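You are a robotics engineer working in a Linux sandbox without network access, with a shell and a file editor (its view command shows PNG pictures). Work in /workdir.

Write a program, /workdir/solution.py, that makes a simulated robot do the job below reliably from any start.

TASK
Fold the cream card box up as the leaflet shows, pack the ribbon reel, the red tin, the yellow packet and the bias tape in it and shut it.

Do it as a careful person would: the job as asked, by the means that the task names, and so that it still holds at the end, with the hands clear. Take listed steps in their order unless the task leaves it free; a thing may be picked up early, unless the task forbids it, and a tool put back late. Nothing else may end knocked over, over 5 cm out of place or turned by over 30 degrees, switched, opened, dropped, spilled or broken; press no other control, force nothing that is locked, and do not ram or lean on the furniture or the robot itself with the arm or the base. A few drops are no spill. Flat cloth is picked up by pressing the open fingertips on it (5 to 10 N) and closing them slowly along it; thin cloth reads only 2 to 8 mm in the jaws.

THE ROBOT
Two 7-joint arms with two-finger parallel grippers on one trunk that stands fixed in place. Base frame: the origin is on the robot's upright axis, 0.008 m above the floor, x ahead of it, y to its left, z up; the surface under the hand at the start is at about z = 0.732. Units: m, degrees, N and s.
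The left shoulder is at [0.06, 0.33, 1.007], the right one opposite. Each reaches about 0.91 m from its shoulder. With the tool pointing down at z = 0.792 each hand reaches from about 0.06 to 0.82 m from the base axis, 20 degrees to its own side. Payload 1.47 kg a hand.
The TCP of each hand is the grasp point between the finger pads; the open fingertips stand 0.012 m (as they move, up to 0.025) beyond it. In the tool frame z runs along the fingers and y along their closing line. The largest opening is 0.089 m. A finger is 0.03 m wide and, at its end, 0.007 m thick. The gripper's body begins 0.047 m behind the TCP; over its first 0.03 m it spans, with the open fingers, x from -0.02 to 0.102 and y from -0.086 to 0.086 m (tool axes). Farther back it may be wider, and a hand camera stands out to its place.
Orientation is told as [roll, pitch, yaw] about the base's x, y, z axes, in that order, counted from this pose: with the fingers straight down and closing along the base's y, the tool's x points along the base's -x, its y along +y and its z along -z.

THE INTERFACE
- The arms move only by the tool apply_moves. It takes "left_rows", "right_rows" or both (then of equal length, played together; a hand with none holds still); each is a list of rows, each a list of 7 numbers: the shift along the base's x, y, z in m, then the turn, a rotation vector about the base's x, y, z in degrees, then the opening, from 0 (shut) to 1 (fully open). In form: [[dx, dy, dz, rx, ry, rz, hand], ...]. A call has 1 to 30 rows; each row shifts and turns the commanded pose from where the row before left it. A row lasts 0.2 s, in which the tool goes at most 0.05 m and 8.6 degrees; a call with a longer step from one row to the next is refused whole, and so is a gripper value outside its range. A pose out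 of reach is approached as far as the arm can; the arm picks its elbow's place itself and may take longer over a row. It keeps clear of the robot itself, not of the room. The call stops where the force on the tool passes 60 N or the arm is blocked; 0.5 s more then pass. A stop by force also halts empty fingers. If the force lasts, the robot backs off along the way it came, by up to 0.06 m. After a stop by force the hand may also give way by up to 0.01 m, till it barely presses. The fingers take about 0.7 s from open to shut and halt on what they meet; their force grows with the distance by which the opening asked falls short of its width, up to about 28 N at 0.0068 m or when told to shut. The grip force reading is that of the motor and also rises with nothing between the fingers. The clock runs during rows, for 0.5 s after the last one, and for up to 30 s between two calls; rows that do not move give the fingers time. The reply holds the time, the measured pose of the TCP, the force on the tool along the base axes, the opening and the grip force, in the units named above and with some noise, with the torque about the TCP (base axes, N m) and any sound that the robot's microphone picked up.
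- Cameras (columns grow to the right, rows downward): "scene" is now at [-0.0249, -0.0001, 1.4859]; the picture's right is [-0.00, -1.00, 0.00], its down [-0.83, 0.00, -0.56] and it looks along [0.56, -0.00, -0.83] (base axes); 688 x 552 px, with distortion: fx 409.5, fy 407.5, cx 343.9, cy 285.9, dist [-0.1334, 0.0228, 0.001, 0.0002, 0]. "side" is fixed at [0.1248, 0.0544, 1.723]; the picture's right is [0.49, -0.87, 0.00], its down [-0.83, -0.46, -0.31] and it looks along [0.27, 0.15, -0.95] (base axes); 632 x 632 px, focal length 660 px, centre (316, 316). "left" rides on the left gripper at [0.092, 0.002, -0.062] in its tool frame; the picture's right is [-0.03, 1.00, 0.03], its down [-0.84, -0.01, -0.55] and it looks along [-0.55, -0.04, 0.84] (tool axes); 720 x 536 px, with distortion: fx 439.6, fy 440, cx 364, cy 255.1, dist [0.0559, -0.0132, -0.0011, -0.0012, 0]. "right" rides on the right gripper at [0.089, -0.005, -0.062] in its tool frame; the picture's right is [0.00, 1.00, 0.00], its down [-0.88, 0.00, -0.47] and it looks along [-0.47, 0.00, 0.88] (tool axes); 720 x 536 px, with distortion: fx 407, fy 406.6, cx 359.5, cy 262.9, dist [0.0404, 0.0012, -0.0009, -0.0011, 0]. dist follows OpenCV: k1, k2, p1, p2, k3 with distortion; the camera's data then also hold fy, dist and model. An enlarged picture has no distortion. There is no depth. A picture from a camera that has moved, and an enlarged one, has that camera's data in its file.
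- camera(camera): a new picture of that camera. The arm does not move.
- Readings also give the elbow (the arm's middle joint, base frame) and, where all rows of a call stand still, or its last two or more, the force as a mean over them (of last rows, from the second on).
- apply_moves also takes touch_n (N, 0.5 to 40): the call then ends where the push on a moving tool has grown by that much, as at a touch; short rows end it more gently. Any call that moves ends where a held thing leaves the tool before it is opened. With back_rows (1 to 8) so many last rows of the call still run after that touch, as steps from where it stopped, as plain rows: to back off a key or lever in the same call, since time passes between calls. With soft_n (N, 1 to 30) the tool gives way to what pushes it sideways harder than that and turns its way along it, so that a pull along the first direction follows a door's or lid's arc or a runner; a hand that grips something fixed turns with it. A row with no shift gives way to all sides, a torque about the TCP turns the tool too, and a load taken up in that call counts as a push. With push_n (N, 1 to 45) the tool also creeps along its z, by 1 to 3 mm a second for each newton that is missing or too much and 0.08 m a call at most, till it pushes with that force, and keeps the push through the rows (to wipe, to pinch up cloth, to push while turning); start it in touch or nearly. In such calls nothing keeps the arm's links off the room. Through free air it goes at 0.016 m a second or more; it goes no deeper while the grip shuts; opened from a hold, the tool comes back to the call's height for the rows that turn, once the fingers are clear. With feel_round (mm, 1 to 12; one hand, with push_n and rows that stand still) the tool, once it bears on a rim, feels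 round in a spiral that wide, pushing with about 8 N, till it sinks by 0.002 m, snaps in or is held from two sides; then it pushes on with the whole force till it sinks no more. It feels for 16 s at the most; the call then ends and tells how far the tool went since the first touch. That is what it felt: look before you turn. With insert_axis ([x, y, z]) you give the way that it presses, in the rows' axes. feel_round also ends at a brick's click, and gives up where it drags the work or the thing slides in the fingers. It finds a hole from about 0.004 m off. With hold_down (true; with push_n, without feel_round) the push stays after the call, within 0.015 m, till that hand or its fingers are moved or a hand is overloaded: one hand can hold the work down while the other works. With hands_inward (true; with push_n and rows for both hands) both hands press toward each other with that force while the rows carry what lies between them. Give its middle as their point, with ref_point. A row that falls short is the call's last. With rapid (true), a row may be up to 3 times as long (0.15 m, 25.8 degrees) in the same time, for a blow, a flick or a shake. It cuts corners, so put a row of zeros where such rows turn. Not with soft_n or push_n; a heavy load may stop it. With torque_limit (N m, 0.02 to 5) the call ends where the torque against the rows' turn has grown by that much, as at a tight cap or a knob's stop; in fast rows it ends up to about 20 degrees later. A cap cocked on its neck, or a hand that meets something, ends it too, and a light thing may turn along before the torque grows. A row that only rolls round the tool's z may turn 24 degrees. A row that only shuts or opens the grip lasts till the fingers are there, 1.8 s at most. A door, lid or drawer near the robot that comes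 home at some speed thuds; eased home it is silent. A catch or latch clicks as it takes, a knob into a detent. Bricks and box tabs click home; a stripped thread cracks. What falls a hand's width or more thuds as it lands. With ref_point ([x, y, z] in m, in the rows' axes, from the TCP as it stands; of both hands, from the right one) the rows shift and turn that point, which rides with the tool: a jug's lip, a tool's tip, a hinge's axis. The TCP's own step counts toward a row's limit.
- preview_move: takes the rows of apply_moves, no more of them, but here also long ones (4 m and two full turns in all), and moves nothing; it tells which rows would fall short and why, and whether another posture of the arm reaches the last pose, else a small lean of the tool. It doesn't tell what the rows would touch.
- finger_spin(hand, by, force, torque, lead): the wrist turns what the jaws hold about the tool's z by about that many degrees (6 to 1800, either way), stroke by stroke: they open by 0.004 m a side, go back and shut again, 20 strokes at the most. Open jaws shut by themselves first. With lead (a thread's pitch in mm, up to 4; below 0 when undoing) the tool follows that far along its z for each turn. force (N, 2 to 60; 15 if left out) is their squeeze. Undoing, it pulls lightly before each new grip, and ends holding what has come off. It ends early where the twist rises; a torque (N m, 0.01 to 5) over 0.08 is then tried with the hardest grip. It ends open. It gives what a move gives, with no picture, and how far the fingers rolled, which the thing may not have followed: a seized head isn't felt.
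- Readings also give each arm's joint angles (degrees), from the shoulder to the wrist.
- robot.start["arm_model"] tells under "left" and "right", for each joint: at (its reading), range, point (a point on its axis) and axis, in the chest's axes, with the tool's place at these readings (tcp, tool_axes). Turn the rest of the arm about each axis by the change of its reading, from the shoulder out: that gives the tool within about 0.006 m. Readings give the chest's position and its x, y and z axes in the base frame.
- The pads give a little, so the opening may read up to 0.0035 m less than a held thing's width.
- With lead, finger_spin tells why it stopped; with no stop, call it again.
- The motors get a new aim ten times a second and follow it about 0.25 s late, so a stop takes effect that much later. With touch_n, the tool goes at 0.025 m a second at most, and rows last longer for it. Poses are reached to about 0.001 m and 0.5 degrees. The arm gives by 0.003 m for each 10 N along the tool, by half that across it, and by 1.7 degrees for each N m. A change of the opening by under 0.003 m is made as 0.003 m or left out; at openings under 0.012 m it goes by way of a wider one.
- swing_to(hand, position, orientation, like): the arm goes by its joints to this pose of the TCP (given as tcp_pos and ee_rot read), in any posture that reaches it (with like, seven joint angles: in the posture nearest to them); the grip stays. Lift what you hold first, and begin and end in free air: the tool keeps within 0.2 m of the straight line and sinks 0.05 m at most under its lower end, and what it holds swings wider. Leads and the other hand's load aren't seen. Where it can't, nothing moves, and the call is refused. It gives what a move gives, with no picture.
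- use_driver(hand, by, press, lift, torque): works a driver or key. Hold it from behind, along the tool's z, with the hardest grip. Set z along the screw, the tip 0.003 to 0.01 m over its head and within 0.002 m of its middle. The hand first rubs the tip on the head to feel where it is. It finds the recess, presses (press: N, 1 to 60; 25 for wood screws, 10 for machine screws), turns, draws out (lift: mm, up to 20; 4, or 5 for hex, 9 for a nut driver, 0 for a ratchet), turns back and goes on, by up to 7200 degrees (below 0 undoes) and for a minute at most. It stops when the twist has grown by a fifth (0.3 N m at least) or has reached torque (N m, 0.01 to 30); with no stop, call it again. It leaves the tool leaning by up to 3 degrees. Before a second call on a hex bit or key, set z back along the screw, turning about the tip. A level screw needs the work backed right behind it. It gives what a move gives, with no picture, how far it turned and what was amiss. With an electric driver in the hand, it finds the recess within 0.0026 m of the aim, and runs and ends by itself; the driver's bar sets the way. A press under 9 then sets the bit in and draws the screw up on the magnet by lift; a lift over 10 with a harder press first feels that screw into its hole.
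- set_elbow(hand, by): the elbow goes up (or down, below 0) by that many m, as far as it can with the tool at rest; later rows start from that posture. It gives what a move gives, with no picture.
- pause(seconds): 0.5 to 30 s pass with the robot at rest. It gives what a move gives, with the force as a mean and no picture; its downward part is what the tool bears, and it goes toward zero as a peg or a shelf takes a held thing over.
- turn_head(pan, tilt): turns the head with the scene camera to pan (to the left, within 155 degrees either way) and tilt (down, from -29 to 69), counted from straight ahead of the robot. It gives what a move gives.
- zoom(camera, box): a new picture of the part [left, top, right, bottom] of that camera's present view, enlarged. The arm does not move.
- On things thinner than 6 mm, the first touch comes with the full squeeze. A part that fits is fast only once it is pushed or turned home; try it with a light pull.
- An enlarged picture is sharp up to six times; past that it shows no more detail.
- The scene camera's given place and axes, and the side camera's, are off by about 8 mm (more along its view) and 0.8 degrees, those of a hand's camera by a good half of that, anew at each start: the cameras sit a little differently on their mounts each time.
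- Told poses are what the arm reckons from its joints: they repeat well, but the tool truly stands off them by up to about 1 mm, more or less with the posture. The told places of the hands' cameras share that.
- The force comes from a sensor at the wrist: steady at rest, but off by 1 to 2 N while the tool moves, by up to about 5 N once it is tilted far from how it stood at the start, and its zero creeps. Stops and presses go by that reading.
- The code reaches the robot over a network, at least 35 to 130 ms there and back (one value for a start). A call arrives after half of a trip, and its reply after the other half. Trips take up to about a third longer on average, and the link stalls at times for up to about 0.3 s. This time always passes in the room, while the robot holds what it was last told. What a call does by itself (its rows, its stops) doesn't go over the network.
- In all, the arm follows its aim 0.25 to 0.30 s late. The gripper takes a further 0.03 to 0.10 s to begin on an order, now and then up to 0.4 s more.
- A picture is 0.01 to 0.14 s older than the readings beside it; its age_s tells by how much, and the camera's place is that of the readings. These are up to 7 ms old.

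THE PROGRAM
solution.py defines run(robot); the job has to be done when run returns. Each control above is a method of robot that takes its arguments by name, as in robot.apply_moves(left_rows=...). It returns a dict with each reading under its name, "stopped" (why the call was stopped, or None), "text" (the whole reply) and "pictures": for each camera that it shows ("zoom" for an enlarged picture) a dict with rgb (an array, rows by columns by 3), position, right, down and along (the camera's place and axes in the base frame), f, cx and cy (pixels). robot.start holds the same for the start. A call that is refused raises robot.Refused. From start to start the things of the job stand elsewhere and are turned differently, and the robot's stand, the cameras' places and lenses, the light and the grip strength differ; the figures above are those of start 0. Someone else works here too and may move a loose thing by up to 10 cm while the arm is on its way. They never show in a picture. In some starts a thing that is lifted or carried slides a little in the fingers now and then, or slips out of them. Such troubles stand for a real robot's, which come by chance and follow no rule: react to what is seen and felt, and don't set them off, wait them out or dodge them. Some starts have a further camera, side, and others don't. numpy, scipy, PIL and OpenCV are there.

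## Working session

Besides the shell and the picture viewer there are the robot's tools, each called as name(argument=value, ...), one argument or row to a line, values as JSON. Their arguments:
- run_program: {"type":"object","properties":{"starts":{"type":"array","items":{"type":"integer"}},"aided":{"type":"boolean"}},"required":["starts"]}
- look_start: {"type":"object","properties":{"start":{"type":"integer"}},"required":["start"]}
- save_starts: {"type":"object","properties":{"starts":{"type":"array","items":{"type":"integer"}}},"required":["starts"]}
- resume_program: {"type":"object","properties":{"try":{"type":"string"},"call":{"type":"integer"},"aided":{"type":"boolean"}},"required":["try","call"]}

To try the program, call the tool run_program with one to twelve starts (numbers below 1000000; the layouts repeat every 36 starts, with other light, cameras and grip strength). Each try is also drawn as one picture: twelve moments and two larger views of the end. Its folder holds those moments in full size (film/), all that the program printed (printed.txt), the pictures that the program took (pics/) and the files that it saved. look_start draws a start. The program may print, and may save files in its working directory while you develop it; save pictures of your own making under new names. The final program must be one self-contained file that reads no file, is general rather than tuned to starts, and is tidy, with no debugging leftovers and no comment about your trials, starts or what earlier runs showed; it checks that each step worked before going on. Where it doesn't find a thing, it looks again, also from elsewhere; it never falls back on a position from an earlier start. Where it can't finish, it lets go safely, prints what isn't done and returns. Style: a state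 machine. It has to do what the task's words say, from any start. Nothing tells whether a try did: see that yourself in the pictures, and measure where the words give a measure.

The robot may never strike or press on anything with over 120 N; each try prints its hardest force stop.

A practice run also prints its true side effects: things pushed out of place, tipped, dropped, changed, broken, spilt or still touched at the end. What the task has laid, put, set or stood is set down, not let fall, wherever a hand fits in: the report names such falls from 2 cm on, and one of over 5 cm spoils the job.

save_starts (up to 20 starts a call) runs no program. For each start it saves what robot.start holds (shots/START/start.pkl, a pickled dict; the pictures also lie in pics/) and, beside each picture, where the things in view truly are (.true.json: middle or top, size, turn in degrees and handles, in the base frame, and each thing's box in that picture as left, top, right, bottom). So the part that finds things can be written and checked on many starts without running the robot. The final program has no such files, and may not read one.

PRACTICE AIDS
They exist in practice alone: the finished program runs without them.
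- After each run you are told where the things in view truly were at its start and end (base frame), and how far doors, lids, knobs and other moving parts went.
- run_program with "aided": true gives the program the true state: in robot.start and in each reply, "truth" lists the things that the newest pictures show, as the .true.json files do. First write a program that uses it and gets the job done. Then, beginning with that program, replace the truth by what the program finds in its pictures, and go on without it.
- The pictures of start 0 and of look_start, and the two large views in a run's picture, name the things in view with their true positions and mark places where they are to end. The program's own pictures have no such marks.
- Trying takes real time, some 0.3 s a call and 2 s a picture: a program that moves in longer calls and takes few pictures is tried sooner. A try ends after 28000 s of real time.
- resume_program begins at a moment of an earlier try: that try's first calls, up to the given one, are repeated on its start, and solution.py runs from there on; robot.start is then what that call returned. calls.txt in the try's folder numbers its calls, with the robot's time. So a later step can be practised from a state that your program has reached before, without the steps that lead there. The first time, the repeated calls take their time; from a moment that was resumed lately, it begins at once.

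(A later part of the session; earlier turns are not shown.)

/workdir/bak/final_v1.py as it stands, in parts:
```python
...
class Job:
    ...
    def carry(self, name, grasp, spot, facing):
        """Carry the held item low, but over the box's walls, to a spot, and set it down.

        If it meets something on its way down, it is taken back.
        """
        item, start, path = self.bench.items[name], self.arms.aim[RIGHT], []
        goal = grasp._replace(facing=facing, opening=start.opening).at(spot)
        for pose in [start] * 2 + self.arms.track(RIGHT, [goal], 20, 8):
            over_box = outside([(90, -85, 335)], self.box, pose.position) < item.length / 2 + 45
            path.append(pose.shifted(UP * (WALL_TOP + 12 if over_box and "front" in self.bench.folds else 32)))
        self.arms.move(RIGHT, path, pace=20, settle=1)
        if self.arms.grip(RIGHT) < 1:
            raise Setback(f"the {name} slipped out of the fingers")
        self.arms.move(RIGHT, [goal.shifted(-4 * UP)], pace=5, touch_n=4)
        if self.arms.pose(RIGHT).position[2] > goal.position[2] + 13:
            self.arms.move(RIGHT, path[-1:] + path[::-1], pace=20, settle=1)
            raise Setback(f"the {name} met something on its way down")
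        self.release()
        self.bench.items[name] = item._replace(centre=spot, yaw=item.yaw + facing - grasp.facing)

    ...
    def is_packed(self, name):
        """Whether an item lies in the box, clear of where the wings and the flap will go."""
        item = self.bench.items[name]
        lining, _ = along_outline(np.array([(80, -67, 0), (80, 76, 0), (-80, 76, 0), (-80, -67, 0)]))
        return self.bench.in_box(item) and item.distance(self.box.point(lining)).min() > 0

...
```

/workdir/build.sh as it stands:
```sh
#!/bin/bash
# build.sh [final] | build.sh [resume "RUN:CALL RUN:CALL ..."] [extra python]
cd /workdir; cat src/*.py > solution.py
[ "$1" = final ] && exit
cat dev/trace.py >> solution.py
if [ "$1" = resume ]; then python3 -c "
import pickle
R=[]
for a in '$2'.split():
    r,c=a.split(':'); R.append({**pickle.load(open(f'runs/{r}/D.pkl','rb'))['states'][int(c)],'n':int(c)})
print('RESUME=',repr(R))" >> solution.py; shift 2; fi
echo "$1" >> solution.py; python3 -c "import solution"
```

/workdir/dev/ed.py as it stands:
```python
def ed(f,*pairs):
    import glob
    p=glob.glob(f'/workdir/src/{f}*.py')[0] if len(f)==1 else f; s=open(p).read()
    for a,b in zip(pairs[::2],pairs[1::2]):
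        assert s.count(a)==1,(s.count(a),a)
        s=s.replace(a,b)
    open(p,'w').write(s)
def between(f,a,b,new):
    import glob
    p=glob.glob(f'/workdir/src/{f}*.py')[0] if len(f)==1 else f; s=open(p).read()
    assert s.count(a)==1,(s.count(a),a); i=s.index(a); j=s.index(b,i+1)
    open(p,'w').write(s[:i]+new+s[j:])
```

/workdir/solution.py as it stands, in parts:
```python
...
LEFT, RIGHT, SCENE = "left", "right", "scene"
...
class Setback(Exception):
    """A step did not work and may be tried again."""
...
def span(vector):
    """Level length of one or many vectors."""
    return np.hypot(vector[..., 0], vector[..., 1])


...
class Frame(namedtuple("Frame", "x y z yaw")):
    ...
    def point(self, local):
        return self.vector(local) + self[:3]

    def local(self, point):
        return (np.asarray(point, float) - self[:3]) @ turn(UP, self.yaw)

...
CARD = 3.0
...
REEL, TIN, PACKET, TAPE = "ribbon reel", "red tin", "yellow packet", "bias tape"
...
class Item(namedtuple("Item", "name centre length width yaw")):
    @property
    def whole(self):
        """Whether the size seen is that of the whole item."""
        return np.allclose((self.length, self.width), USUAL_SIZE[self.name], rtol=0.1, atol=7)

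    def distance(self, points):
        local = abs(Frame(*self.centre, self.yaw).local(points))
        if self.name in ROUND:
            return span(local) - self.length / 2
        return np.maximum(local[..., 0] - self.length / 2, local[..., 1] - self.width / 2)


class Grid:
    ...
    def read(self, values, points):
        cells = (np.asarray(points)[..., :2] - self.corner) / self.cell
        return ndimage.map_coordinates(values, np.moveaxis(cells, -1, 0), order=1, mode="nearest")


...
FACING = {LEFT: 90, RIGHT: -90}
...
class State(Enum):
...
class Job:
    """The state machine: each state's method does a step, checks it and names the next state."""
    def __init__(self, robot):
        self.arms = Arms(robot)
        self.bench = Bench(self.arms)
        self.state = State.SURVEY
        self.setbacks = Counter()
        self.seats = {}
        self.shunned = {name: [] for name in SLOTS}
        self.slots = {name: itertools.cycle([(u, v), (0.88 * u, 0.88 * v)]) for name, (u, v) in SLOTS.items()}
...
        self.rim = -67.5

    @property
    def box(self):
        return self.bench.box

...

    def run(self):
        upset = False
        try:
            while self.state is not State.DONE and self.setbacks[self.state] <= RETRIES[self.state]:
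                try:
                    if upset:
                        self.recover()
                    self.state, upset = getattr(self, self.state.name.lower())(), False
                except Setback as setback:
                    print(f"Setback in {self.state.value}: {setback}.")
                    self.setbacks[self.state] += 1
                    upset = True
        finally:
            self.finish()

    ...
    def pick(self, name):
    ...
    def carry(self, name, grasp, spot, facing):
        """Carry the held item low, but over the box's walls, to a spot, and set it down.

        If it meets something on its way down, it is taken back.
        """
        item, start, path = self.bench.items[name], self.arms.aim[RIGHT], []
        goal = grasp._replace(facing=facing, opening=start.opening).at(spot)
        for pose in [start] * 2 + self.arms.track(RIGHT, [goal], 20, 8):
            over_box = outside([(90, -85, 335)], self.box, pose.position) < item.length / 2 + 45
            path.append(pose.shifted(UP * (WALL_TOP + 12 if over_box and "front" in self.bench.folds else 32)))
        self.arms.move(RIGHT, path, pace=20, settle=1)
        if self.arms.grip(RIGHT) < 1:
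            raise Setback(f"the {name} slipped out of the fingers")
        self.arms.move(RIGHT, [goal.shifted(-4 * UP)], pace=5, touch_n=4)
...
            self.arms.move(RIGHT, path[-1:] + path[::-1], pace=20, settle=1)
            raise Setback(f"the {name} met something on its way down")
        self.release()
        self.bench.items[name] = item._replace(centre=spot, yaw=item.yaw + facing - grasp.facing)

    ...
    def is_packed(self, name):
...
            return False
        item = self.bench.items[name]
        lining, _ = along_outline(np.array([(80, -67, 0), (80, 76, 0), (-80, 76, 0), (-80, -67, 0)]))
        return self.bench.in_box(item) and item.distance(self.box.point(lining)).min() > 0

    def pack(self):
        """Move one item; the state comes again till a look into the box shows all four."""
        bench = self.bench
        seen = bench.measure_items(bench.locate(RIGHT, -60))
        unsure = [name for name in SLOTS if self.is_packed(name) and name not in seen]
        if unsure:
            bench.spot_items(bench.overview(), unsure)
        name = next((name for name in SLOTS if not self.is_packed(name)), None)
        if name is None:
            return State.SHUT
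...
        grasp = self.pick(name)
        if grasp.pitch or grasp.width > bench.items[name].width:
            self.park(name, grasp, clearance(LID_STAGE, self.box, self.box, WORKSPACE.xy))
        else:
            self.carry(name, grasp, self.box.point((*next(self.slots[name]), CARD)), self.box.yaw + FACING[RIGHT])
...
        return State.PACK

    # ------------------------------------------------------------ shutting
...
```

View /workdir/m.png

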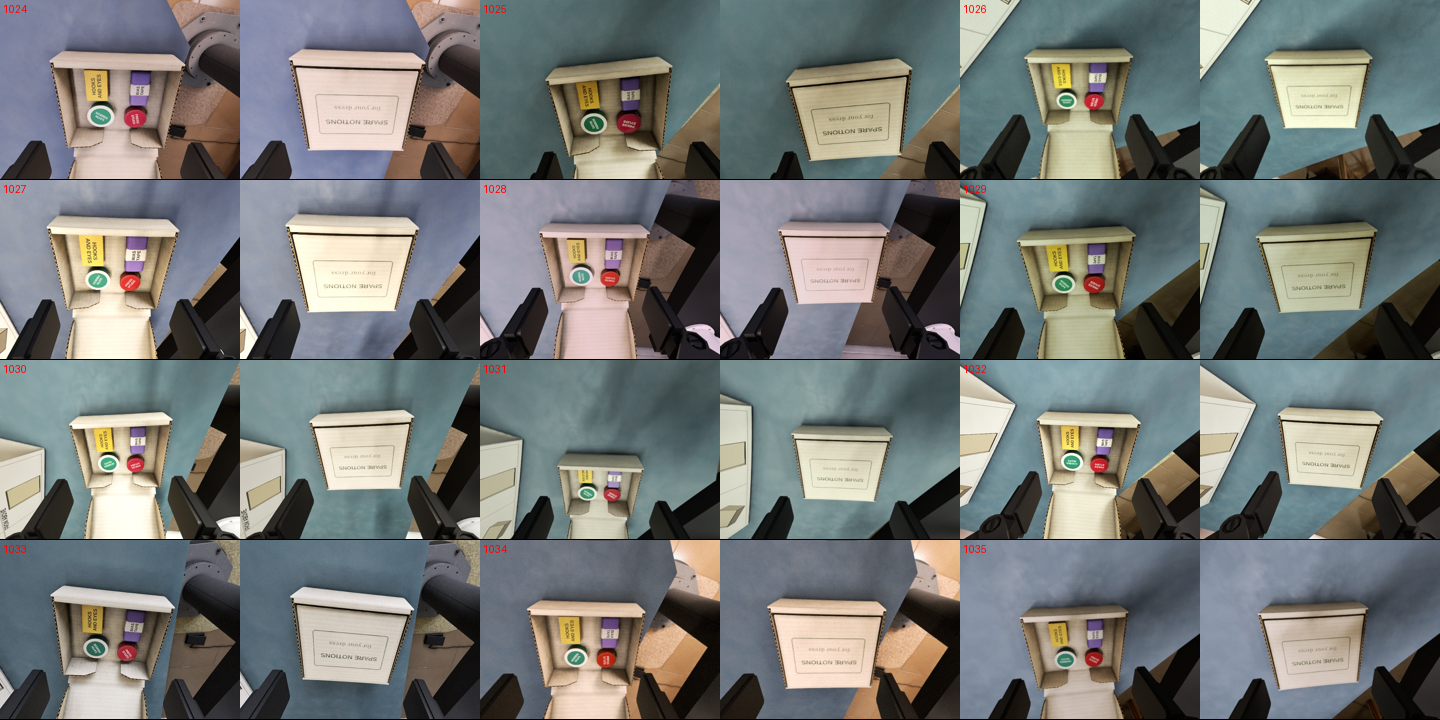

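```bash
cd /workdir && md5sum solution.py bak/final_v1.py && cat src/*.py | md5sum && cp -r src bak/src117 && python3 - <<'E'
exec(open('/workdir/dev/ed.py').read())
ed('f','''        self.rim = -67.5
''','''        self.placed = set()
        self.rim = -67.5
''','''    def run(self):
''','''    @property
    def make_do(self):
        """When packing has gone wrong often, an item may lie anywhere in the box, also on another."""
        return self.setbacks[State.PACK] > 4

    def run(self):
''','''goal.position[2] + 13:''','''goal.position[2] + (25 if self.make_do else 13):''',
'''        """Whether an item lies in the box, clear of where the wings and the flap will go."""
        item = self.bench.items[name]
''','''        """Whether an item was set down in the box and lies clear of where the wings and the flap will go."""
        if name not in self.placed and not self.make_do:
            return False
        item = self.bench.items[name]
''','''            return State.SHUT
        grasp = self.pick(name)
''','''            return State.SHUT
        self.placed.discard(name)
        grasp = self.pick(name)
''','''self.box.yaw + FACING[RIGHT])
        return State.PACK
''','''self.box.yaw + FACING[RIGHT])
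            self.placed.add(name)
        return State.PACK
''')
E
cat > dev/misplace.py <<'E'
_c=Job.carry; _once={TIN:(25,-30),TAPE:(0,25)}
def _carry(self,name,grasp,spot,facing):
    if name in _once and self.state is State.PACK and span(self.box.local(spot))<70:
        k=self.setbacks[State.PACK]; self.setbacks[State.PACK]=5; it=self.bench.items[name]
        try: _c(self,name,grasp,self.box.point((*_once.pop(name),CARD)),facing)
        finally: self.setbacks[State.PACK]=k; self.bench.items[name]=it
        raise Setback('misplaced for the test')
    _c(self,name,grasp,spot,facing)
Job.carry=_carry
E
grep -m1 "== pack" runs/113_start228/log.txt; N=$(grep -m1 "== pack" runs/113_start228/log.txt | cut -d' ' -f4); ./build.sh resume "113_start228:$N" "$(cat dev/misplace.py)"
```

```text
5322c3b23d2ac73fc5656897d77baab4  solution.py
5322c3b23d2ac73fc5656897d77baab4  bak/final_v1.py
5322c3b23d2ac73fc5656897d77baab4  -
== pack call 244 t 535.0
```

```bash
cd /workdir && ls && md5sum solution.py bak/final_v1.py && diff bak/src117/f_job.py src/f_job.py; cat dev/misplace.py; cat build.sh
```

```text
bak
build.sh
dev
last.sh
lastn.sh
lat.sh
lg.sh
lg2.sh
m.png
m2.png
mont.py
pics
runs
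shots
solution.py
src
start0
summ.py
60780f8497c40a6f340c8d7b23bfcc62  solution.py
5322c3b23d2ac73fc5656897d77baab4  bak/final_v1.py
45a46
>         self.placed = set()
56a58,62
>     @property
>     def make_do(self):
>         """When packing has gone wrong often, an item may lie anywhere in the box, also on another."""
>         return self.setbacks[State.PACK] > 4
> 
571c577
<         if self.arms.pose(RIGHT).position[2] > goal.position[2] + 13:
---
>         if self.arms.pose(RIGHT).position[2] > goal.position[2] + (25 if self.make_do else 13):
600c606,608
<         """Whether an item lies in the box, clear of where the wings and the flap will go."""
---
>         """Whether an item was set down in the box and lies clear of where the wings and the flap will go."""
>         if name not in self.placed and not self.make_do:
>             return False
614a623
>         self.placed.discard(name)
619a629
>             self.placed.add(name)
_c=Job.carry; _once={TIN:(25,-30),TAPE:(0,25)}
def _carry(self,name,grasp,spot,facing):
    if name in _once and self.state is State.PACK and span(self.box.local(spot))<70:
        k=self.setbacks[State.PACK]; self.setbacks[State.PACK]=5; it=self.bench.items[name]
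        try: _c(self,name,grasp,self.box.point((*_once.pop(name),CARD)),facing)
        finally: self.setbacks[State.PACK]=k; self.bench.items[name]=it
        raise Setback('misplaced for the test')
    _c(self,name,grasp,spot,facing)
Job.carry=_carry
#!/bin/bash
# build.sh [final] | build.sh [resume "RUN:CALL RUN:CALL ..."] [extra python]
cd /workdir; cat src/*.py > solution.py
[ "$1" = final ] && exit
cat dev/trace.py >> solution.py
if [ "$1" = resume ]; then python3 -c "
import pickle
R=[]
for a in '$2'.split():
    r,c=a.split(':'); R.append({**pickle.load(open(f'runs/{r}/D.pkl','rb'))['states'][int(c)],'n':int(c)})
print('RESUME=',repr(R))" >> solution.py; shift 2; fi
echo "$1" >> solution.py; python3 -c "import solution"
```

resume_program(
  try="113_start228",
  call=244,
  aided=true,
)

```text
start 228: the program ran to its end; ended at 826 s after 161 calls; force stops 0; side effects: none; picture: runs/118_start228/film.png
truly, at the start (base frame, m): cream card box middle [0.416, 0.115, 0.733], turned -1.0 degrees; ribbon reel middle [0.551, -0.164, 0.741], turned -68.0 degrees; cream card box inside top [0.416, 0.117, 0.734], turned -1.0 degrees; red tin middle [0.431, -0.237, 0.74], turned -45.0 degrees; yellow packet middle [0.578, -0.232, 0.74], turned -11.0 degrees; bias tape middle [0.377, -0.128, 0.74], turned 127.0 degrees; cream card box right side middle [0.529, 0.113, 0.733], turned to -0.0 degrees (shut 90.0, open 0.0); cream card box right front ear middle [0.527, 0.006, 0.733], turned to -0.0 degrees (shut 90.0, open 0.0); cream card box front wall middle [0.414, 0.007, 0.733], turned to -0.0 degrees (shut 90.0, open 0.0); leaflet middle [0.707, 0.089, 0.864], turned -92.0 degrees; cream card box wall top middle [0.413, -0.023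, 0.733], turned to -0.0 degrees (shut 90.0, open 0.0); cream card box right back ear middle [0.531, 0.221, 0.733], turned to 0.0 degrees (shut 90.0, open 0.0); cream card box inner wall middle [0.413, -0.052, 0.733], turned to -0.0 degrees (shut 90.0, open 0.0); cream card box back wall middle [0.418, 0.224, 0.733], turned to -0.0 degrees (shut 90.0, open 0.0); cream card box left side middle [0.303, 0.118, 0.733], turned to -0.0 degrees (shut 90.0, open 0.0); cream card box left front ear middle [0.301, 0.01, 0.733], turned to -0.0 degrees (shut 90.0, open 0.0)
truly, at the end (base frame, m): cream card box middle [0.432, 0.041, 0.733], turned 5.0 degrees; ribbon reel middle [0.462, 0.074, 0.744], turned -77.0 degrees; cream card box inside top [0.432, 0.042, 0.734], turned 5.0 degrees; red tin middle [0.397, 0.072, 0.743], turned -51.0 degrees; yellow packet middle [0.47, 0.011, 0.743], turned -85.0 degrees; bias tape middle [0.398, 0.014, 0.743], turned 95.0 degrees; cream card box left back ear middle [0.369, 0.114, 0.759], turned to 89.5 degrees (shut 90.0, open 0.0)
truly, parts that move: cream card box right side turns from 90 (shut) to 0 (open) degrees: -0 at the start, -0 to 150.3 on the way, 89.4 at the end; cream card box right front ear turns from 90 (shut) to 0 (open) degrees: -0 at the start, -42.1 to 172 on the way, 89.6 at the end; cream card box front wall turns from 90 (shut) to 0 (open) degrees: -0 at the start, -0 to 90.6 on the way, 89.5 at the end; cream card box wall top turns from 90 (shut) to 0 (open) degrees: -0 at the start, -0 to 83.4 on the way, 80.8 at the end; cream card box right back ear turns from 90 (shut) to 0 (open) degrees: 0 at the start, -42.1 to 172 on the way, 89.4 at the end; cream card box inner wall turns from 90 (shut) to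 0 (open) degrees: -0 at the start, -0 to 121.3 on the way, 98.3 at the end; cream card box back wall turns from 90 (shut) to 0 (open) degrees: -0 at the start, -0.1 to 90.5 on the way, 86.9 at the end; cream card box left side turns from 90 (shut) to 0 (open) degrees: -0 at the start, -0 to 148 on the way, 89.3 at the end
```

```bash
cd /workdir && cat runs/118_start228/printed.txt; cat lastn.sh lg2.sh; sed -n 1,140p src/f_job.py
```

```text
#!/bin/bash
cd /workdir; date; N=$(ls runs | tail -1 | cut -d_ -f1); for D in runs/${N}_*; do echo == $D $(wc -l < $D/calls.txt) calls; grep -E "${1:-Setback|END|Error|limit at|blocked|Not done|The box is}" $D/log.txt | cut -c1-150 | uniq -c; done
#!/bin/bash
# lg2.sh: very condensed log of the last run
cd /workdir; ./lg.sh "${1:--}" "${2:-.}" ${3:-100} | sed -E 's/^([0-9]+) [a-z_]+:[0-9]+ +/\1 /; s/ w8[0-9]\.[0-9]| w9[0-9]\.[0-9]//; s/\.[0-9]([,)])/\1/g' | cut -c1-120


# ---------------------------------------------------------------- the job

WALL_TOP = 57
EAR_SPLAY = -17
SET_TIME = 8
CREASE_TORQUE = 210
RIM_LOAD, RIM_LEAN = 22, 38
TABS = 2
PINCHED = 1.2
SLOTS = {REEL: (30, 34), TIN: (-35, 39), PACKET: (37, -31), TAPE: (-39, -26)}


class State(Enum):
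    SURVEY = "finding the blank and the items"
    PLACE_BLANK = "laying the blank within reach"
    SIDES = "folding up the sides"
    BACK_EARS = "folding in the back ears"
    FRONT_EARS = "folding in the front ears"
    FRONT_WALL = "folding up the front wall"
    INNER_WALL = "rolling the inner wall into its slots"
    PLACE_TRAY = "bringing the lid within reach"
    WINGS = "folding up the lid's wings"
    FLAP = "folding up the lid's flap"
    BACK_WALL = "folding up the back wall and the lid"
    PACK = "packing the items"
    SHUT = "shutting the lid"
    DONE = "done"


RETRIES = {state: 8 if state is State.PACK else 4 for state in State}


class Job:
    """The state machine: each state's method does a step, checks it and names the next state."""

    def __init__(self, robot):
        self.arms = Arms(robot)
        self.bench = Bench(self.arms)
        self.state = State.SURVEY
        self.setbacks = Counter()
        self.seats = {}
        self.shunned = {name: [] for name in SLOTS}
        self.slots = {name: itertools.cycle([(u, v), (0.88 * u, 0.88 * v)]) for name, (u, v) in SLOTS.items()}
        self.placed = set()
        self.rim = -67.5

    @property
    def box(self):
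        return self.bench.box

    @property
    def effort(self):
        """Creases are pressed harder when a step is tried again."""
        return 1 + 0.15 * min(self.setbacks[self.state], 2)

    @property
    def make_do(self):
        """When packing has gone wrong often, an item may lie anywhere in the box, also on another."""
        return self.setbacks[State.PACK] > 4

    def run(self):
        upset = False
        try:
            while self.state is not State.DONE and self.setbacks[self.state] <= RETRIES[self.state]:
                try:
                    if upset:
                        self.recover()
                    self.state, upset = getattr(self, self.state.name.lower())(), False
                except Setback as setback:
                    print(f"Setback in {self.state.value}: {setback}.")
                    self.setbacks[self.state] += 1
                    upset = True
        finally:
            self.finish()

    def recover(self):
        self.let_go()
        if self.state is State.SURVEY:
            self.bench.turn_head()
        else:
            self.bench.find_again()

    def finish(self):
        if self.state is State.DONE:
            print("The box is folded, packed and shut.")
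            return
        states = list(State)
        print("Not done:", "; ".join(state.value for state in states[states.index(self.state):-1]) + ".")
        with contextlib.suppress(Setback):
            self.let_go()

    def let_go(self):
        """Set down what is held and draw the hands up and apart, the one that holds the box last."""
        if self.arms.carrying:
            self.set_down()
        for hand in sorted(HANDS, key=lambda hand: hand in self.seats):
            self.unload(hand)
            if PINCHED < self.arms.pose(hand).opening < 15:
                self.arms.move(hand, [self.arms.aim[hand]._replace(opening=40)], settle=3)
            above = self.arms.aim[hand].no_lower_than(self.box.z + 260)
            self.arms.move(hand, [above.shifted(20 * heading(self.box.yaw + FACING[hand]))], pace=20)
            self.arms.resync(hand)

    # ------------------------------------------------------------ shared moves

    def travel(self, hand, goal):
        self.arms.travel(hand, goal, self.box.z + CLEAR_HEIGHT)

    def against(self, hand, pose, force):
        return self.arms.against(hand, pose, self.box.vector(force))

    def force(self, hand):
        return self.arms.force(hand) @ turn(UP, self.box.yaw)

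    def hold(self, hand, v, lean, load, height):
        """Press the box down with shut fingers on its middle line, leaning away from the other hand."""
        tip = Tip(self.box, FACING[hand], SHUT, lean * heading(FACING[hand]))
        seat = tip.at((0, v, height + 13 * sin(lean)))
        self.travel(hand, seat.shifted(5 * UP))
        self.seats[hand] = seat
        self.arms.move(hand, [self.against(hand, seat, load * UP)], pace=5, settle=2)

    def off_seat(self, hand):
        return (self.arms.pose(hand).position - self.seats[hand].position) @ turn(UP, self.box.yaw)

    def check_seat(self, hand):
        if abs(self.off_seat(hand)[2]) > 4:
            raise Setback("the holding hand is not on the box")

    def brace(self, hand, force):
        """Press on the seat, ready for the sideways push of the other hand."""
        self.check_seat(hand)
        self.arms.bear(hand, self.box.vector(force))

    def unload(self, hand):
        if hand in self.seats:
            self.arms.move(hand, [self.seats.pop(hand)], pace=5, settle=2)
```

View /workdir/runs/118_start228/film.png

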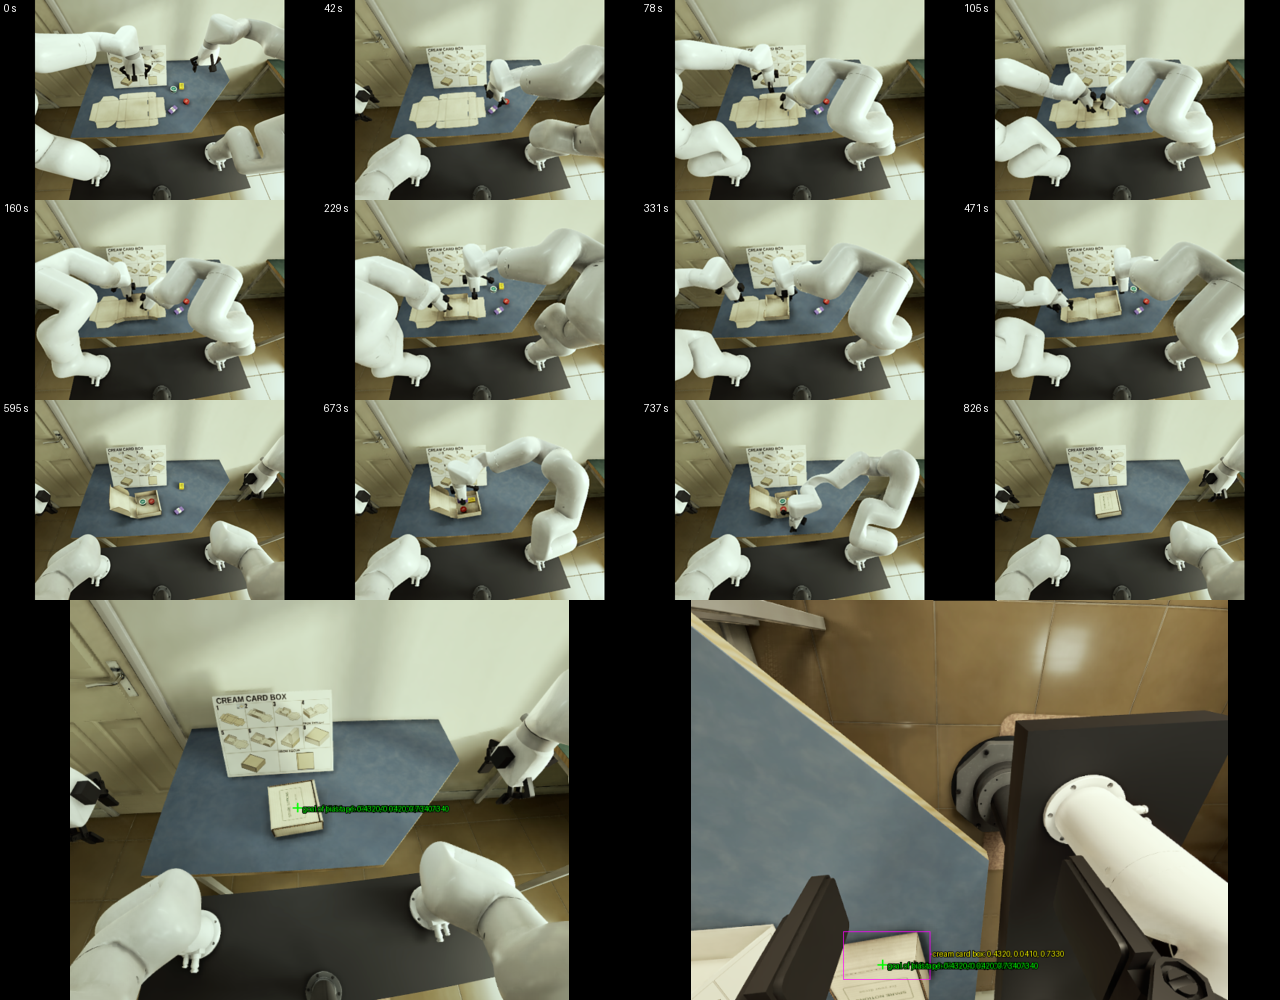

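```bash
cd /workdir && ./lastn.sh; sed -n 500,680p src/f_job.py
```

```text
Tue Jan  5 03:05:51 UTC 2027
== runs/118_start228 405 calls
      2 Setback in packing the items: misplaced for the test.
      1 The box is folded, packed and shut.
      1 END Sr=89 Sl=89 EFr=90 EFl=90 EBr=89 EBl=90 F=90 T=81 I=98 B=87 L=93 Wr=91 Wl=92 Fl=87
            edges = {hand: pads[hand].where(self.arms.pose(hand)) for hand in HANDS}
            play([(self.box, 0, lift, 5.5, 0)], settle=3)
        way = self.way_to(place)
        for first in range(0, len(way), 6):
            if min(self.force(hand) @ outward[hand] for hand in HANDS) < 1.5:
                raise Setback("the blank is not between the pads")
            play([(box, 0, 0.5, 5.5, 0) for box in way[first:first + 6]], settle=2)
            self.bench.box = way[first:first + 6][-1]
        play([(place, 0, 0.5, 0, 0), (place, 4, 0.5, 0, 0), (place, 5, 12, 0, 0)], pace=4)

    def draw_tray(self, place):
        """Take the tray by its front wall and slide it."""
        tip, grip = Tip(self.box, 0, 6), (0, -78, 35)
        self.travel(RIGHT, tip.at(grip, opening=40))
        self.arms.move(RIGHT, [tip.at(grip)], settle=4)
        if self.arms.pose(RIGHT).opening < 6.5:
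            self.arms.move(RIGHT, [tip.at(grip, opening=40)], settle=2)
            raise Setback("the front wall is not in the fingers")
        self.arms.move(RIGHT, [tip.at(grip, frame=box) for box in self.way_to(place)], settle=1)
        self.bench.box = place
        self.arms.move(RIGHT, [tip.at(grip, frame=place, opening=40)], settle=2)

    # ------------------------------------------------------------ moving the items

    def plan_grasp(self, name, former=None):
        bench = self.bench
        return choose_grasp(bench.items[name], bench.others(name), bench.room, bench.from_walls,
                            self.shunned[name], former)

    def home_in(self, name):
        """Hover over an item, till it is seen to lie right under the fingers."""
        bench, grasp = self.bench, None
        view = bench.view_from(RIGHT, bench.items[name].centre + 120 * UP, self.plan_grasp(name).facing)
        for _ in range(5):
            seen = name in bench.measure_items(view)
            if not seen:
                self.shunned[name] += [grasp.facing] if grasp else []
                bench.spot_items(bench.overview(), [name])
            grasp = self.plan_grasp(name, grasp)
            hover, aim = grasp.at(bench.items[name].centre + 60 * UP), self.arms.aim[RIGHT]
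            if seen and np.linalg.norm(hover.position - aim.position) < 4 and abs(wrap(hover.facing - aim.facing)) < 8:
                return grasp
            self.travel(RIGHT, hover)
            view = bench.view(RIGHT)
        raise Setback(f"the {name} cannot be seen from close by")

    def pick(self, name):
        grasp = self.home_in(name)
        low = grasp.at(self.bench.items[name].centre)
        self.arms.move(RIGHT, [low.shifted(25 * UP)], pace=20)
        if self.arms.move(RIGHT, [low], pace=5, touch_n=7):
            self.shunned[name] += [grasp.facing, grasp.facing + 180]
            raise Setback(f"the fingers met something beside the {name}")
        # Packets would crush in a hard grip, and the jaws make small steps only from wider open.
        for opening in grasp.width - np.arange(4, 15, 1.5):
            self.arms.move(RIGHT, [low._replace(opening=opening + slack) for slack in (4, 4, 4, 0)], settle=3)
            if self.arms.grip(RIGHT) > (8 if name in ROUND else 3.5):
                self.arms.carrying = True
                self.shunned[name].clear()
                return grasp
        self.arms.move(RIGHT, [low], settle=2)
        raise Setback(f"the {name} is not in the fingers")

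    def carry(self, name, grasp, spot, facing):
        """Carry the held item low, but over the box's walls, to a spot, and set it down.

        If it meets something on its way down, it is taken back.
        """
        item, start, path = self.bench.items[name], self.arms.aim[RIGHT], []
        goal = grasp._replace(facing=facing, opening=start.opening).at(spot)
        for pose in [start] * 2 + self.arms.track(RIGHT, [goal], 20, 8):
            over_box = outside([(90, -85, 335)], self.box, pose.position) < item.length / 2 + 45
            path.append(pose.shifted(UP * (WALL_TOP + 12 if over_box and "front" in self.bench.folds else 32)))
        self.arms.move(RIGHT, path, pace=20, settle=1)
        if self.arms.grip(RIGHT) < 1:
            raise Setback(f"the {name} slipped out of the fingers")
        self.arms.move(RIGHT, [goal.shifted(-4 * UP)], pace=5, touch_n=4)
        if self.arms.pose(RIGHT).position[2] > goal.position[2] + (25 if self.make_do else 13):
            self.arms.move(RIGHT, path[-1:] + path[::-1], pace=20, settle=1)
            raise Setback(f"the {name} met something on its way down")
        self.release()
        self.bench.items[name] = item._replace(centre=spot, yaw=item.yaw + facing - grasp.facing)

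    def set_down(self):
        """If the item is still in the fingers, lower it till it stands on something, and leave it."""
        aim = self.arms.aim[RIGHT]
        self.arms.carrying = False
        if self.arms.grip(RIGHT) >= 1:
            self.arms.move(RIGHT, [aim.shifted((self.box.z - aim.position[2]) * UP)], pace=5, touch_n=4)
            self.release()

    def release(self):
        """Open just enough to leave the item, and rise."""
        self.arms.carrying = False
        loose = self.arms.aim[RIGHT]._replace(opening=self.arms.pose(RIGHT).opening + 9)
        self.arms.move(RIGHT, [loose], settle=3)
        self.arms.move(RIGHT, [loose.shifted(70 * UP)], pace=20)

    def park(self, name, grasp, clear):
        """Set the held item down on a free spot, turned so that it is easy to take again."""
        item = self.bench.items[name]
        spot = choose_parking(item, self.bench.others(name), self.bench.room, clear)
        spin = 0 if name in ROUND else wrap(bearing(spot - SHOULDER[RIGHT]) - 90 - item.yaw, 180)
        self.carry(name, grasp, spot, allowed_facing(RIGHT, spot, grasp.facing + spin))

    def is_packed(self, name):
        """Whether an item was set down in the box and lies clear of where the wings and the flap will go."""
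        if name not in self.placed and not self.make_do:
            return False
        item = self.bench.items[name]
        lining, _ = along_outline(np.array([(80, -67, 0), (80, 76, 0), (-80, 76, 0), (-80, -67, 0)]))
        return self.bench.in_box(item) and item.distance(self.box.point(lining)).min() > 0

    def pack(self):
        """Move one item; the state comes again till a look into the box shows all four."""
        bench = self.bench
        seen = bench.measure_items(bench.locate(RIGHT, -60))
        unsure = [name for name in SLOTS if self.is_packed(name) and name not in seen]
        if unsure:
            bench.spot_items(bench.overview(), unsure)
        name = next((name for name in SLOTS if not self.is_packed(name)), None)
        if name is None:
            return State.SHUT
        self.placed.discard(name)
        grasp = self.pick(name)
        if grasp.pitch or grasp.width > bench.items[name].width:
            self.park(name, grasp, clearance(LID_STAGE, self.box, self.box, WORKSPACE.xy))
        else:
            self.carry(name, grasp, self.box.point((*next(self.slots[name]), CARD)), self.box.yaw + FACING[RIGHT])
            self.placed.add(name)
        return State.PACK

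    # ------------------------------------------------------------ shutting

    def shut(self):
        """The left hand tips the lid over and lowers it while the right tucks the flap in."""
        self.hold_rim()
        self.tip_lid()
        self.tuck_flap()
        self.press_lid()
        if self.bench.measure_items(self.bench.view_over(RIGHT, -60)):
            raise Setback("the lid sprang open")
        for hand in HANDS:
            self.arms.stand_aside(hand)
        return State.DONE

    def hold_rim(self):
        """Hold the box by the front wall's narrow rim; where the fingers slide off, aim the other way."""
        self.bench.locate(RIGHT, -130)
        for _ in range(3):
            self.hold(RIGHT, self.rim, RIM_LEAN, RIM_LOAD, WALL_TOP)
            if abs(self.off_seat(RIGHT)[2]) < 2.5:
                self.brace(RIGHT, RIM_LOAD * UP)
            if abs(self.off_seat(RIGHT)[2]) < 2.5:
                return
            slid = self.box.point(self.off_seat(RIGHT))
            self.unload(RIGHT)
            self.bench.locate(RIGHT, -130)
            self.rim -= 2.5 * np.sign(self.box.local(slid)[1])
        raise Setback("the fingers slide off the front wall")

    def astride(self, lean, v=89, height=44):
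        """Pose of the left hand with one finger behind the back wall and the other on the lid."""
        return Tip(self.box, 0, OPEN, lean * heading(90), -OPEN / 2).at((0, v, height))

    def tip_lid(self):
        self.travel(LEFT, self.astride(62, 290))
        if self.arms.move(LEFT, [self.astride(62), self.astride(38)], pace=8, swivel=3, settle=3, touch_n=10):
            raise Setback("the lid is caught on a wall")
        self.check_seat(RIGHT)

    def tuck_flap(self):
        """With the left hand astride the back corner, the right is free to push the flap in."""
        def tip(v, height, lean=0):
            return Tip(self.box, FACING[RIGHT], SHUT, lean * heading(90)).at((0, v, height))

        self.unload(RIGHT)
        self.arms.move(RIGHT, [tip(-69, 72, -RIM_LEAN), tip(-150, 72, -RIM_LEAN)])
        self.arms.move(LEFT, [self.astride(25)], swivel=3, settle=3)
        self.arms.move(RIGHT, [tip(-140, 78, 12)])
        self.arms.move(RIGHT, [tip(-116, 76, 12), tip(-98, 65, 8), tip(-78, 63), tip(-77, 58)], pace=5, settle=2)
```

```bash
cd /workdir && ./build.sh && sed -n 680,720p src/f_job.py; ls runs | grep 1031; cat runs/*start1031/printed.txt; tail -45 runs/117_start1031/calls.txt | cut -c1-220
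```

```text
        self.arms.move(RIGHT, [tip(-116, 76, 12), tip(-98, 65, 8), tip(-78, 63), tip(-77, 58)], pace=5, settle=2)
        self.bench.folds["lid"] = 43
        self.arms.move(LEFT, [self.astride(13)], swivel=1, settle=2)
        self.arms.move(RIGHT, [tip(-165, 70)])
        self.arms.move(LEFT, [self.astride(16, 100, 60), self.astride(20, 210, 117), self.astride(0, 295, 250)])

    def press_lid(self):
        tip = Tip(self.box, FACING[RIGHT])
        self.travel(RIGHT, tip.at((0, -50, 80)))
        self.arms.move(RIGHT, [tip.at((0, -50, WALL_TOP - 3))], pace=5, settle=10)
        if self.force(RIGHT)[2] > 10:
            raise Setback("the lid does not go down")


def run(robot):
    Job(robot).run()
117_start1031
Setback in shutting the lid: the lid is caught on a wall.
The box is folded, packed and shut.
349 717.5 s apply_moves
350 717.6 s camera
351 719.4 s apply_moves
352 719.5 s camera
353 721.8 s apply_moves
354 723.0 s apply_moves
355 724.9 s apply_moves
356 726.1 s apply_moves
357 729.7 s apply_moves
358 730.9 s apply_moves
359 740.4 s apply_moves
360 742.1 s apply_moves
361 743.2 s pause
362 744.6 s apply_moves
363 747.0 s apply_moves
364 748.9 s apply_moves
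365 751.3 s apply_moves
366 753.8 s swing_to
367 755.9 s swing_to
368 756.0 s camera
369 759.6 s apply_moves
370 759.7 s camera
371 762.0 s apply_moves
372 763.2 s apply_moves
373 765.1 s apply_moves
374 766.3 s apply_moves
375 770.1 s apply_moves
376 771.3 s apply_moves
377 780.8 s apply_moves
378 782.8 s apply_moves
379 784.4 s apply_moves
380 785.9 s apply_moves
381 788.1 s apply_moves
382 790.1 s apply_moves
383 794.1 s apply_moves
384 797.6 s apply_moves
385 798.9 s apply_moves
386 801.5 s apply_moves
387 803.5 s apply_moves
388 804.5 s apply_moves
389 808.4 s apply_moves
390 810.7 s apply_moves
391 810.8 s camera
392 813.3 s swing_to
393 816.1 s swing_to
```

run_program(
  starts=[1031],
  aided=true,
)

```text
start 1031: the program ran to its end; ended at 734 s after 345 calls; force stops 0; side effects: none; picture: runs/119_start1031/film.png
truly, at the start (base frame, m): cream card box middle [0.485, 0.16, 0.75], turned -13.0 degrees; ribbon reel middle [0.304, -0.022, 0.758], turned 5.0 degrees; cream card box inside top [0.485, 0.162, 0.752], turned -13.0 degrees; red tin middle [0.402, -0.086, 0.758], turned -107.0 degrees; yellow packet middle [0.536, -0.078, 0.757], turned 168.0 degrees; bias tape middle [0.442, -0.169, 0.758], turned 171.0 degrees; cream card box inner wall middle [0.446, -0.003, 0.75], turned to -0.0 degrees (shut 90.0, open 0.0); cream card box left side middle [0.375, 0.186, 0.75], turned to -0.0 degrees (shut 90.0, open 0.0); cream card box left back ear middle [0.4, 0.291, 0.75], turned to 0.0 degrees (shut 90.0, open 0.0); cream card box wall top middle [0.453, 0.026, 0.75], turned to -0.0 degrees (shut 90.0, open 0.0); cream card box back wall middle [0.51, 0.265, 0.75], turned to -0.0 degrees (shut 90.0, open 0.0);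 cream card box left front ear middle [0.35, 0.081, 0.75], turned to -0.0 degrees (shut 90.0, open 0.0); cream card box front wall middle [0.46, 0.055, 0.75], turned to -0.0 degrees (shut 90.0, open 0.0); cream card box right front ear middle [0.57, 0.029, 0.75], turned to -0.0 degrees (shut 90.0, open 0.0); cream card box left lid wing middle [0.435, 0.392, 0.75], turned to 0.0 degrees (shut 90.0, open 0.0); cream card box lid middle [0.534, 0.366, 0.75], turned to 0.0 degrees (shut 90.0, open 0.0)
truly, at the end (base frame, m): cream card box middle [0.511, 0.009, 0.75], turned 15.0 degrees; ribbon reel middle [0.534, 0.049, 0.761], turned -25.0 degrees; cream card box inside top [0.51, 0.011, 0.752], turned 15.0 degrees; red tin middle [0.466, 0.037, 0.761], turned 178.0 degrees; yellow packet middle [0.555, -0.01, 0.76], turned 105.0 degrees; bias tape middle [0.479, -0.026, 0.761], turned 105.0 degrees
truly, parts that move: cream card box inner wall turns from 90 (shut) to 0 (open) degrees: -0 at the start, -0 to 132.5 on the way, 97.3 at the end; cream card box left side turns from 90 (shut) to 0 (open) degrees: -0 at the start, -0 to 150.1 on the way, 89.5 at the end; cream card box left back ear turns from 90 (shut) to 0 (open) degrees: 0 at the start, -41.6 to 171 on the way, 89.4 at the end; cream card box wall top turns from 90 (shut) to 0 (open) degrees: -0 at the start, -0 to 84.7 on the way, 81.8 at the end; cream card box back wall turns from 90 (shut) to 0 (open) degrees: -0 at the start, -0.1 to 90.5 on the way, 87 at the end; cream card box left front ear turns from 90 (shut) to 0 (open) degrees: -0 at the start, -41.6 to 171.9 on the way, 89.6 at the end; cream card box front wall turns from 90 (shut) to 0 (open) degrees: -0 at the start, -0 to 90.6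 on the way, 89.5 at the end; cream card box right front ear turns from 90 (shut) to 0 (open) degrees: -0 at the start, -37.6 to 172 on the way, 89.6 at the end
```

```bash
cd /workdir && ./lastn.sh; ./lg2.sh - "== shut" 40; cat lg.sh; ls runs/117_start1031 runs/117_start1031/pics | tail -30
```

```text
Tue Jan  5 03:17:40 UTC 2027
== runs/119_start1031 345 calls
      1 The box is folded, packed and shut.
      1 END Sr=90 Sl=90 EFr=90 EFl=90 EBr=90 EBl=89 F=90 T=82 I=97 B=87 L=93 Wr=90 Wl=92 Fl=86
runs/119_start1031
== shut call 320 t 674.9
  # sight_box 509,12,748,15.1 n176 share 0.96 doubt 1.0 err(0,-0,-0)
325 r(-0,-66,65) w0.0 F(-5,-1,20)
326 r(-0,-66,65) w0.0 F(-0,-0,22)
329 l(-0,60,77) F(-0,1,0) B=90 L=41
330 l(-0,53,71) F(-0,1,0) L=55
331 r(-0,-67,65) w0.0 F(-3,-0,3)
332 r(-0,-150,71) w0.0 F(-1,0,-0) box(0,-2,-0,0)
333 l(0,47,62) F(-0,1,1) L=69 box(0,-4,-0,0)
334 r(0,-140,78) w0.0 F(-1,0,0)
335 r(0,-77,58) w0.0 F(-1,-2,-0) EBr=89 EBl=89 B=85 L=73 Fl=110 box(1,-3,-0,0)
336 l(1,41,64) F(-4,2,17) L=76 Fl=106
337 r(-0,-164,70) w0.0 F(-1,0,0) B=87 L=85 Wl=92 Fl=92
338 l(-0,249,248) F(-0,0,0) I=97
341 r(-0,-50,54) w0.0 F(-1,0,0) L=93 Fl=86
  # items 
The box is folded, packed and shut.
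END Sr=90 Sl=90 EFr=90 EFl=90 EBr=90 EBl=89 F=90 T=82 I=97 B=87 L=93 Wr=90 Wl=92 Fl=86
#!/bin/bash
# lg.sh [run dir|-] [from regex] [lines]: condensed log
cd /workdir; D=runs/$1; [ -d "$D" -a -n "$1" ] || D=$(ls -d runs/* | tail -1); echo $D
sed -n "/${2:-.}/,\$p" $D/log.txt | grep -vE "^[0-9]+ (travel|view_from|stand_aside|rise|overview):[0-9]+ [^=!b]*$|^    |^  File" | cut -c1-170 | head -${3:-100}
342_right.json
342_right.png
353_right.json
353_right.png
356_right.json
356_right.png
359_right.json
359_right.png
368_right.json
368_right.png
371_right.json
371_right.png
374_right.json
374_right.png
384_right.json
384_right.png
387_right.json
387_right.png
390_right.json
390_right.png
400_right.json
400_right.png
402_right.json
402_right.png
419_scene.json
419_scene.png
421_right.json
421_right.png
443_right.json
443_right.png
```

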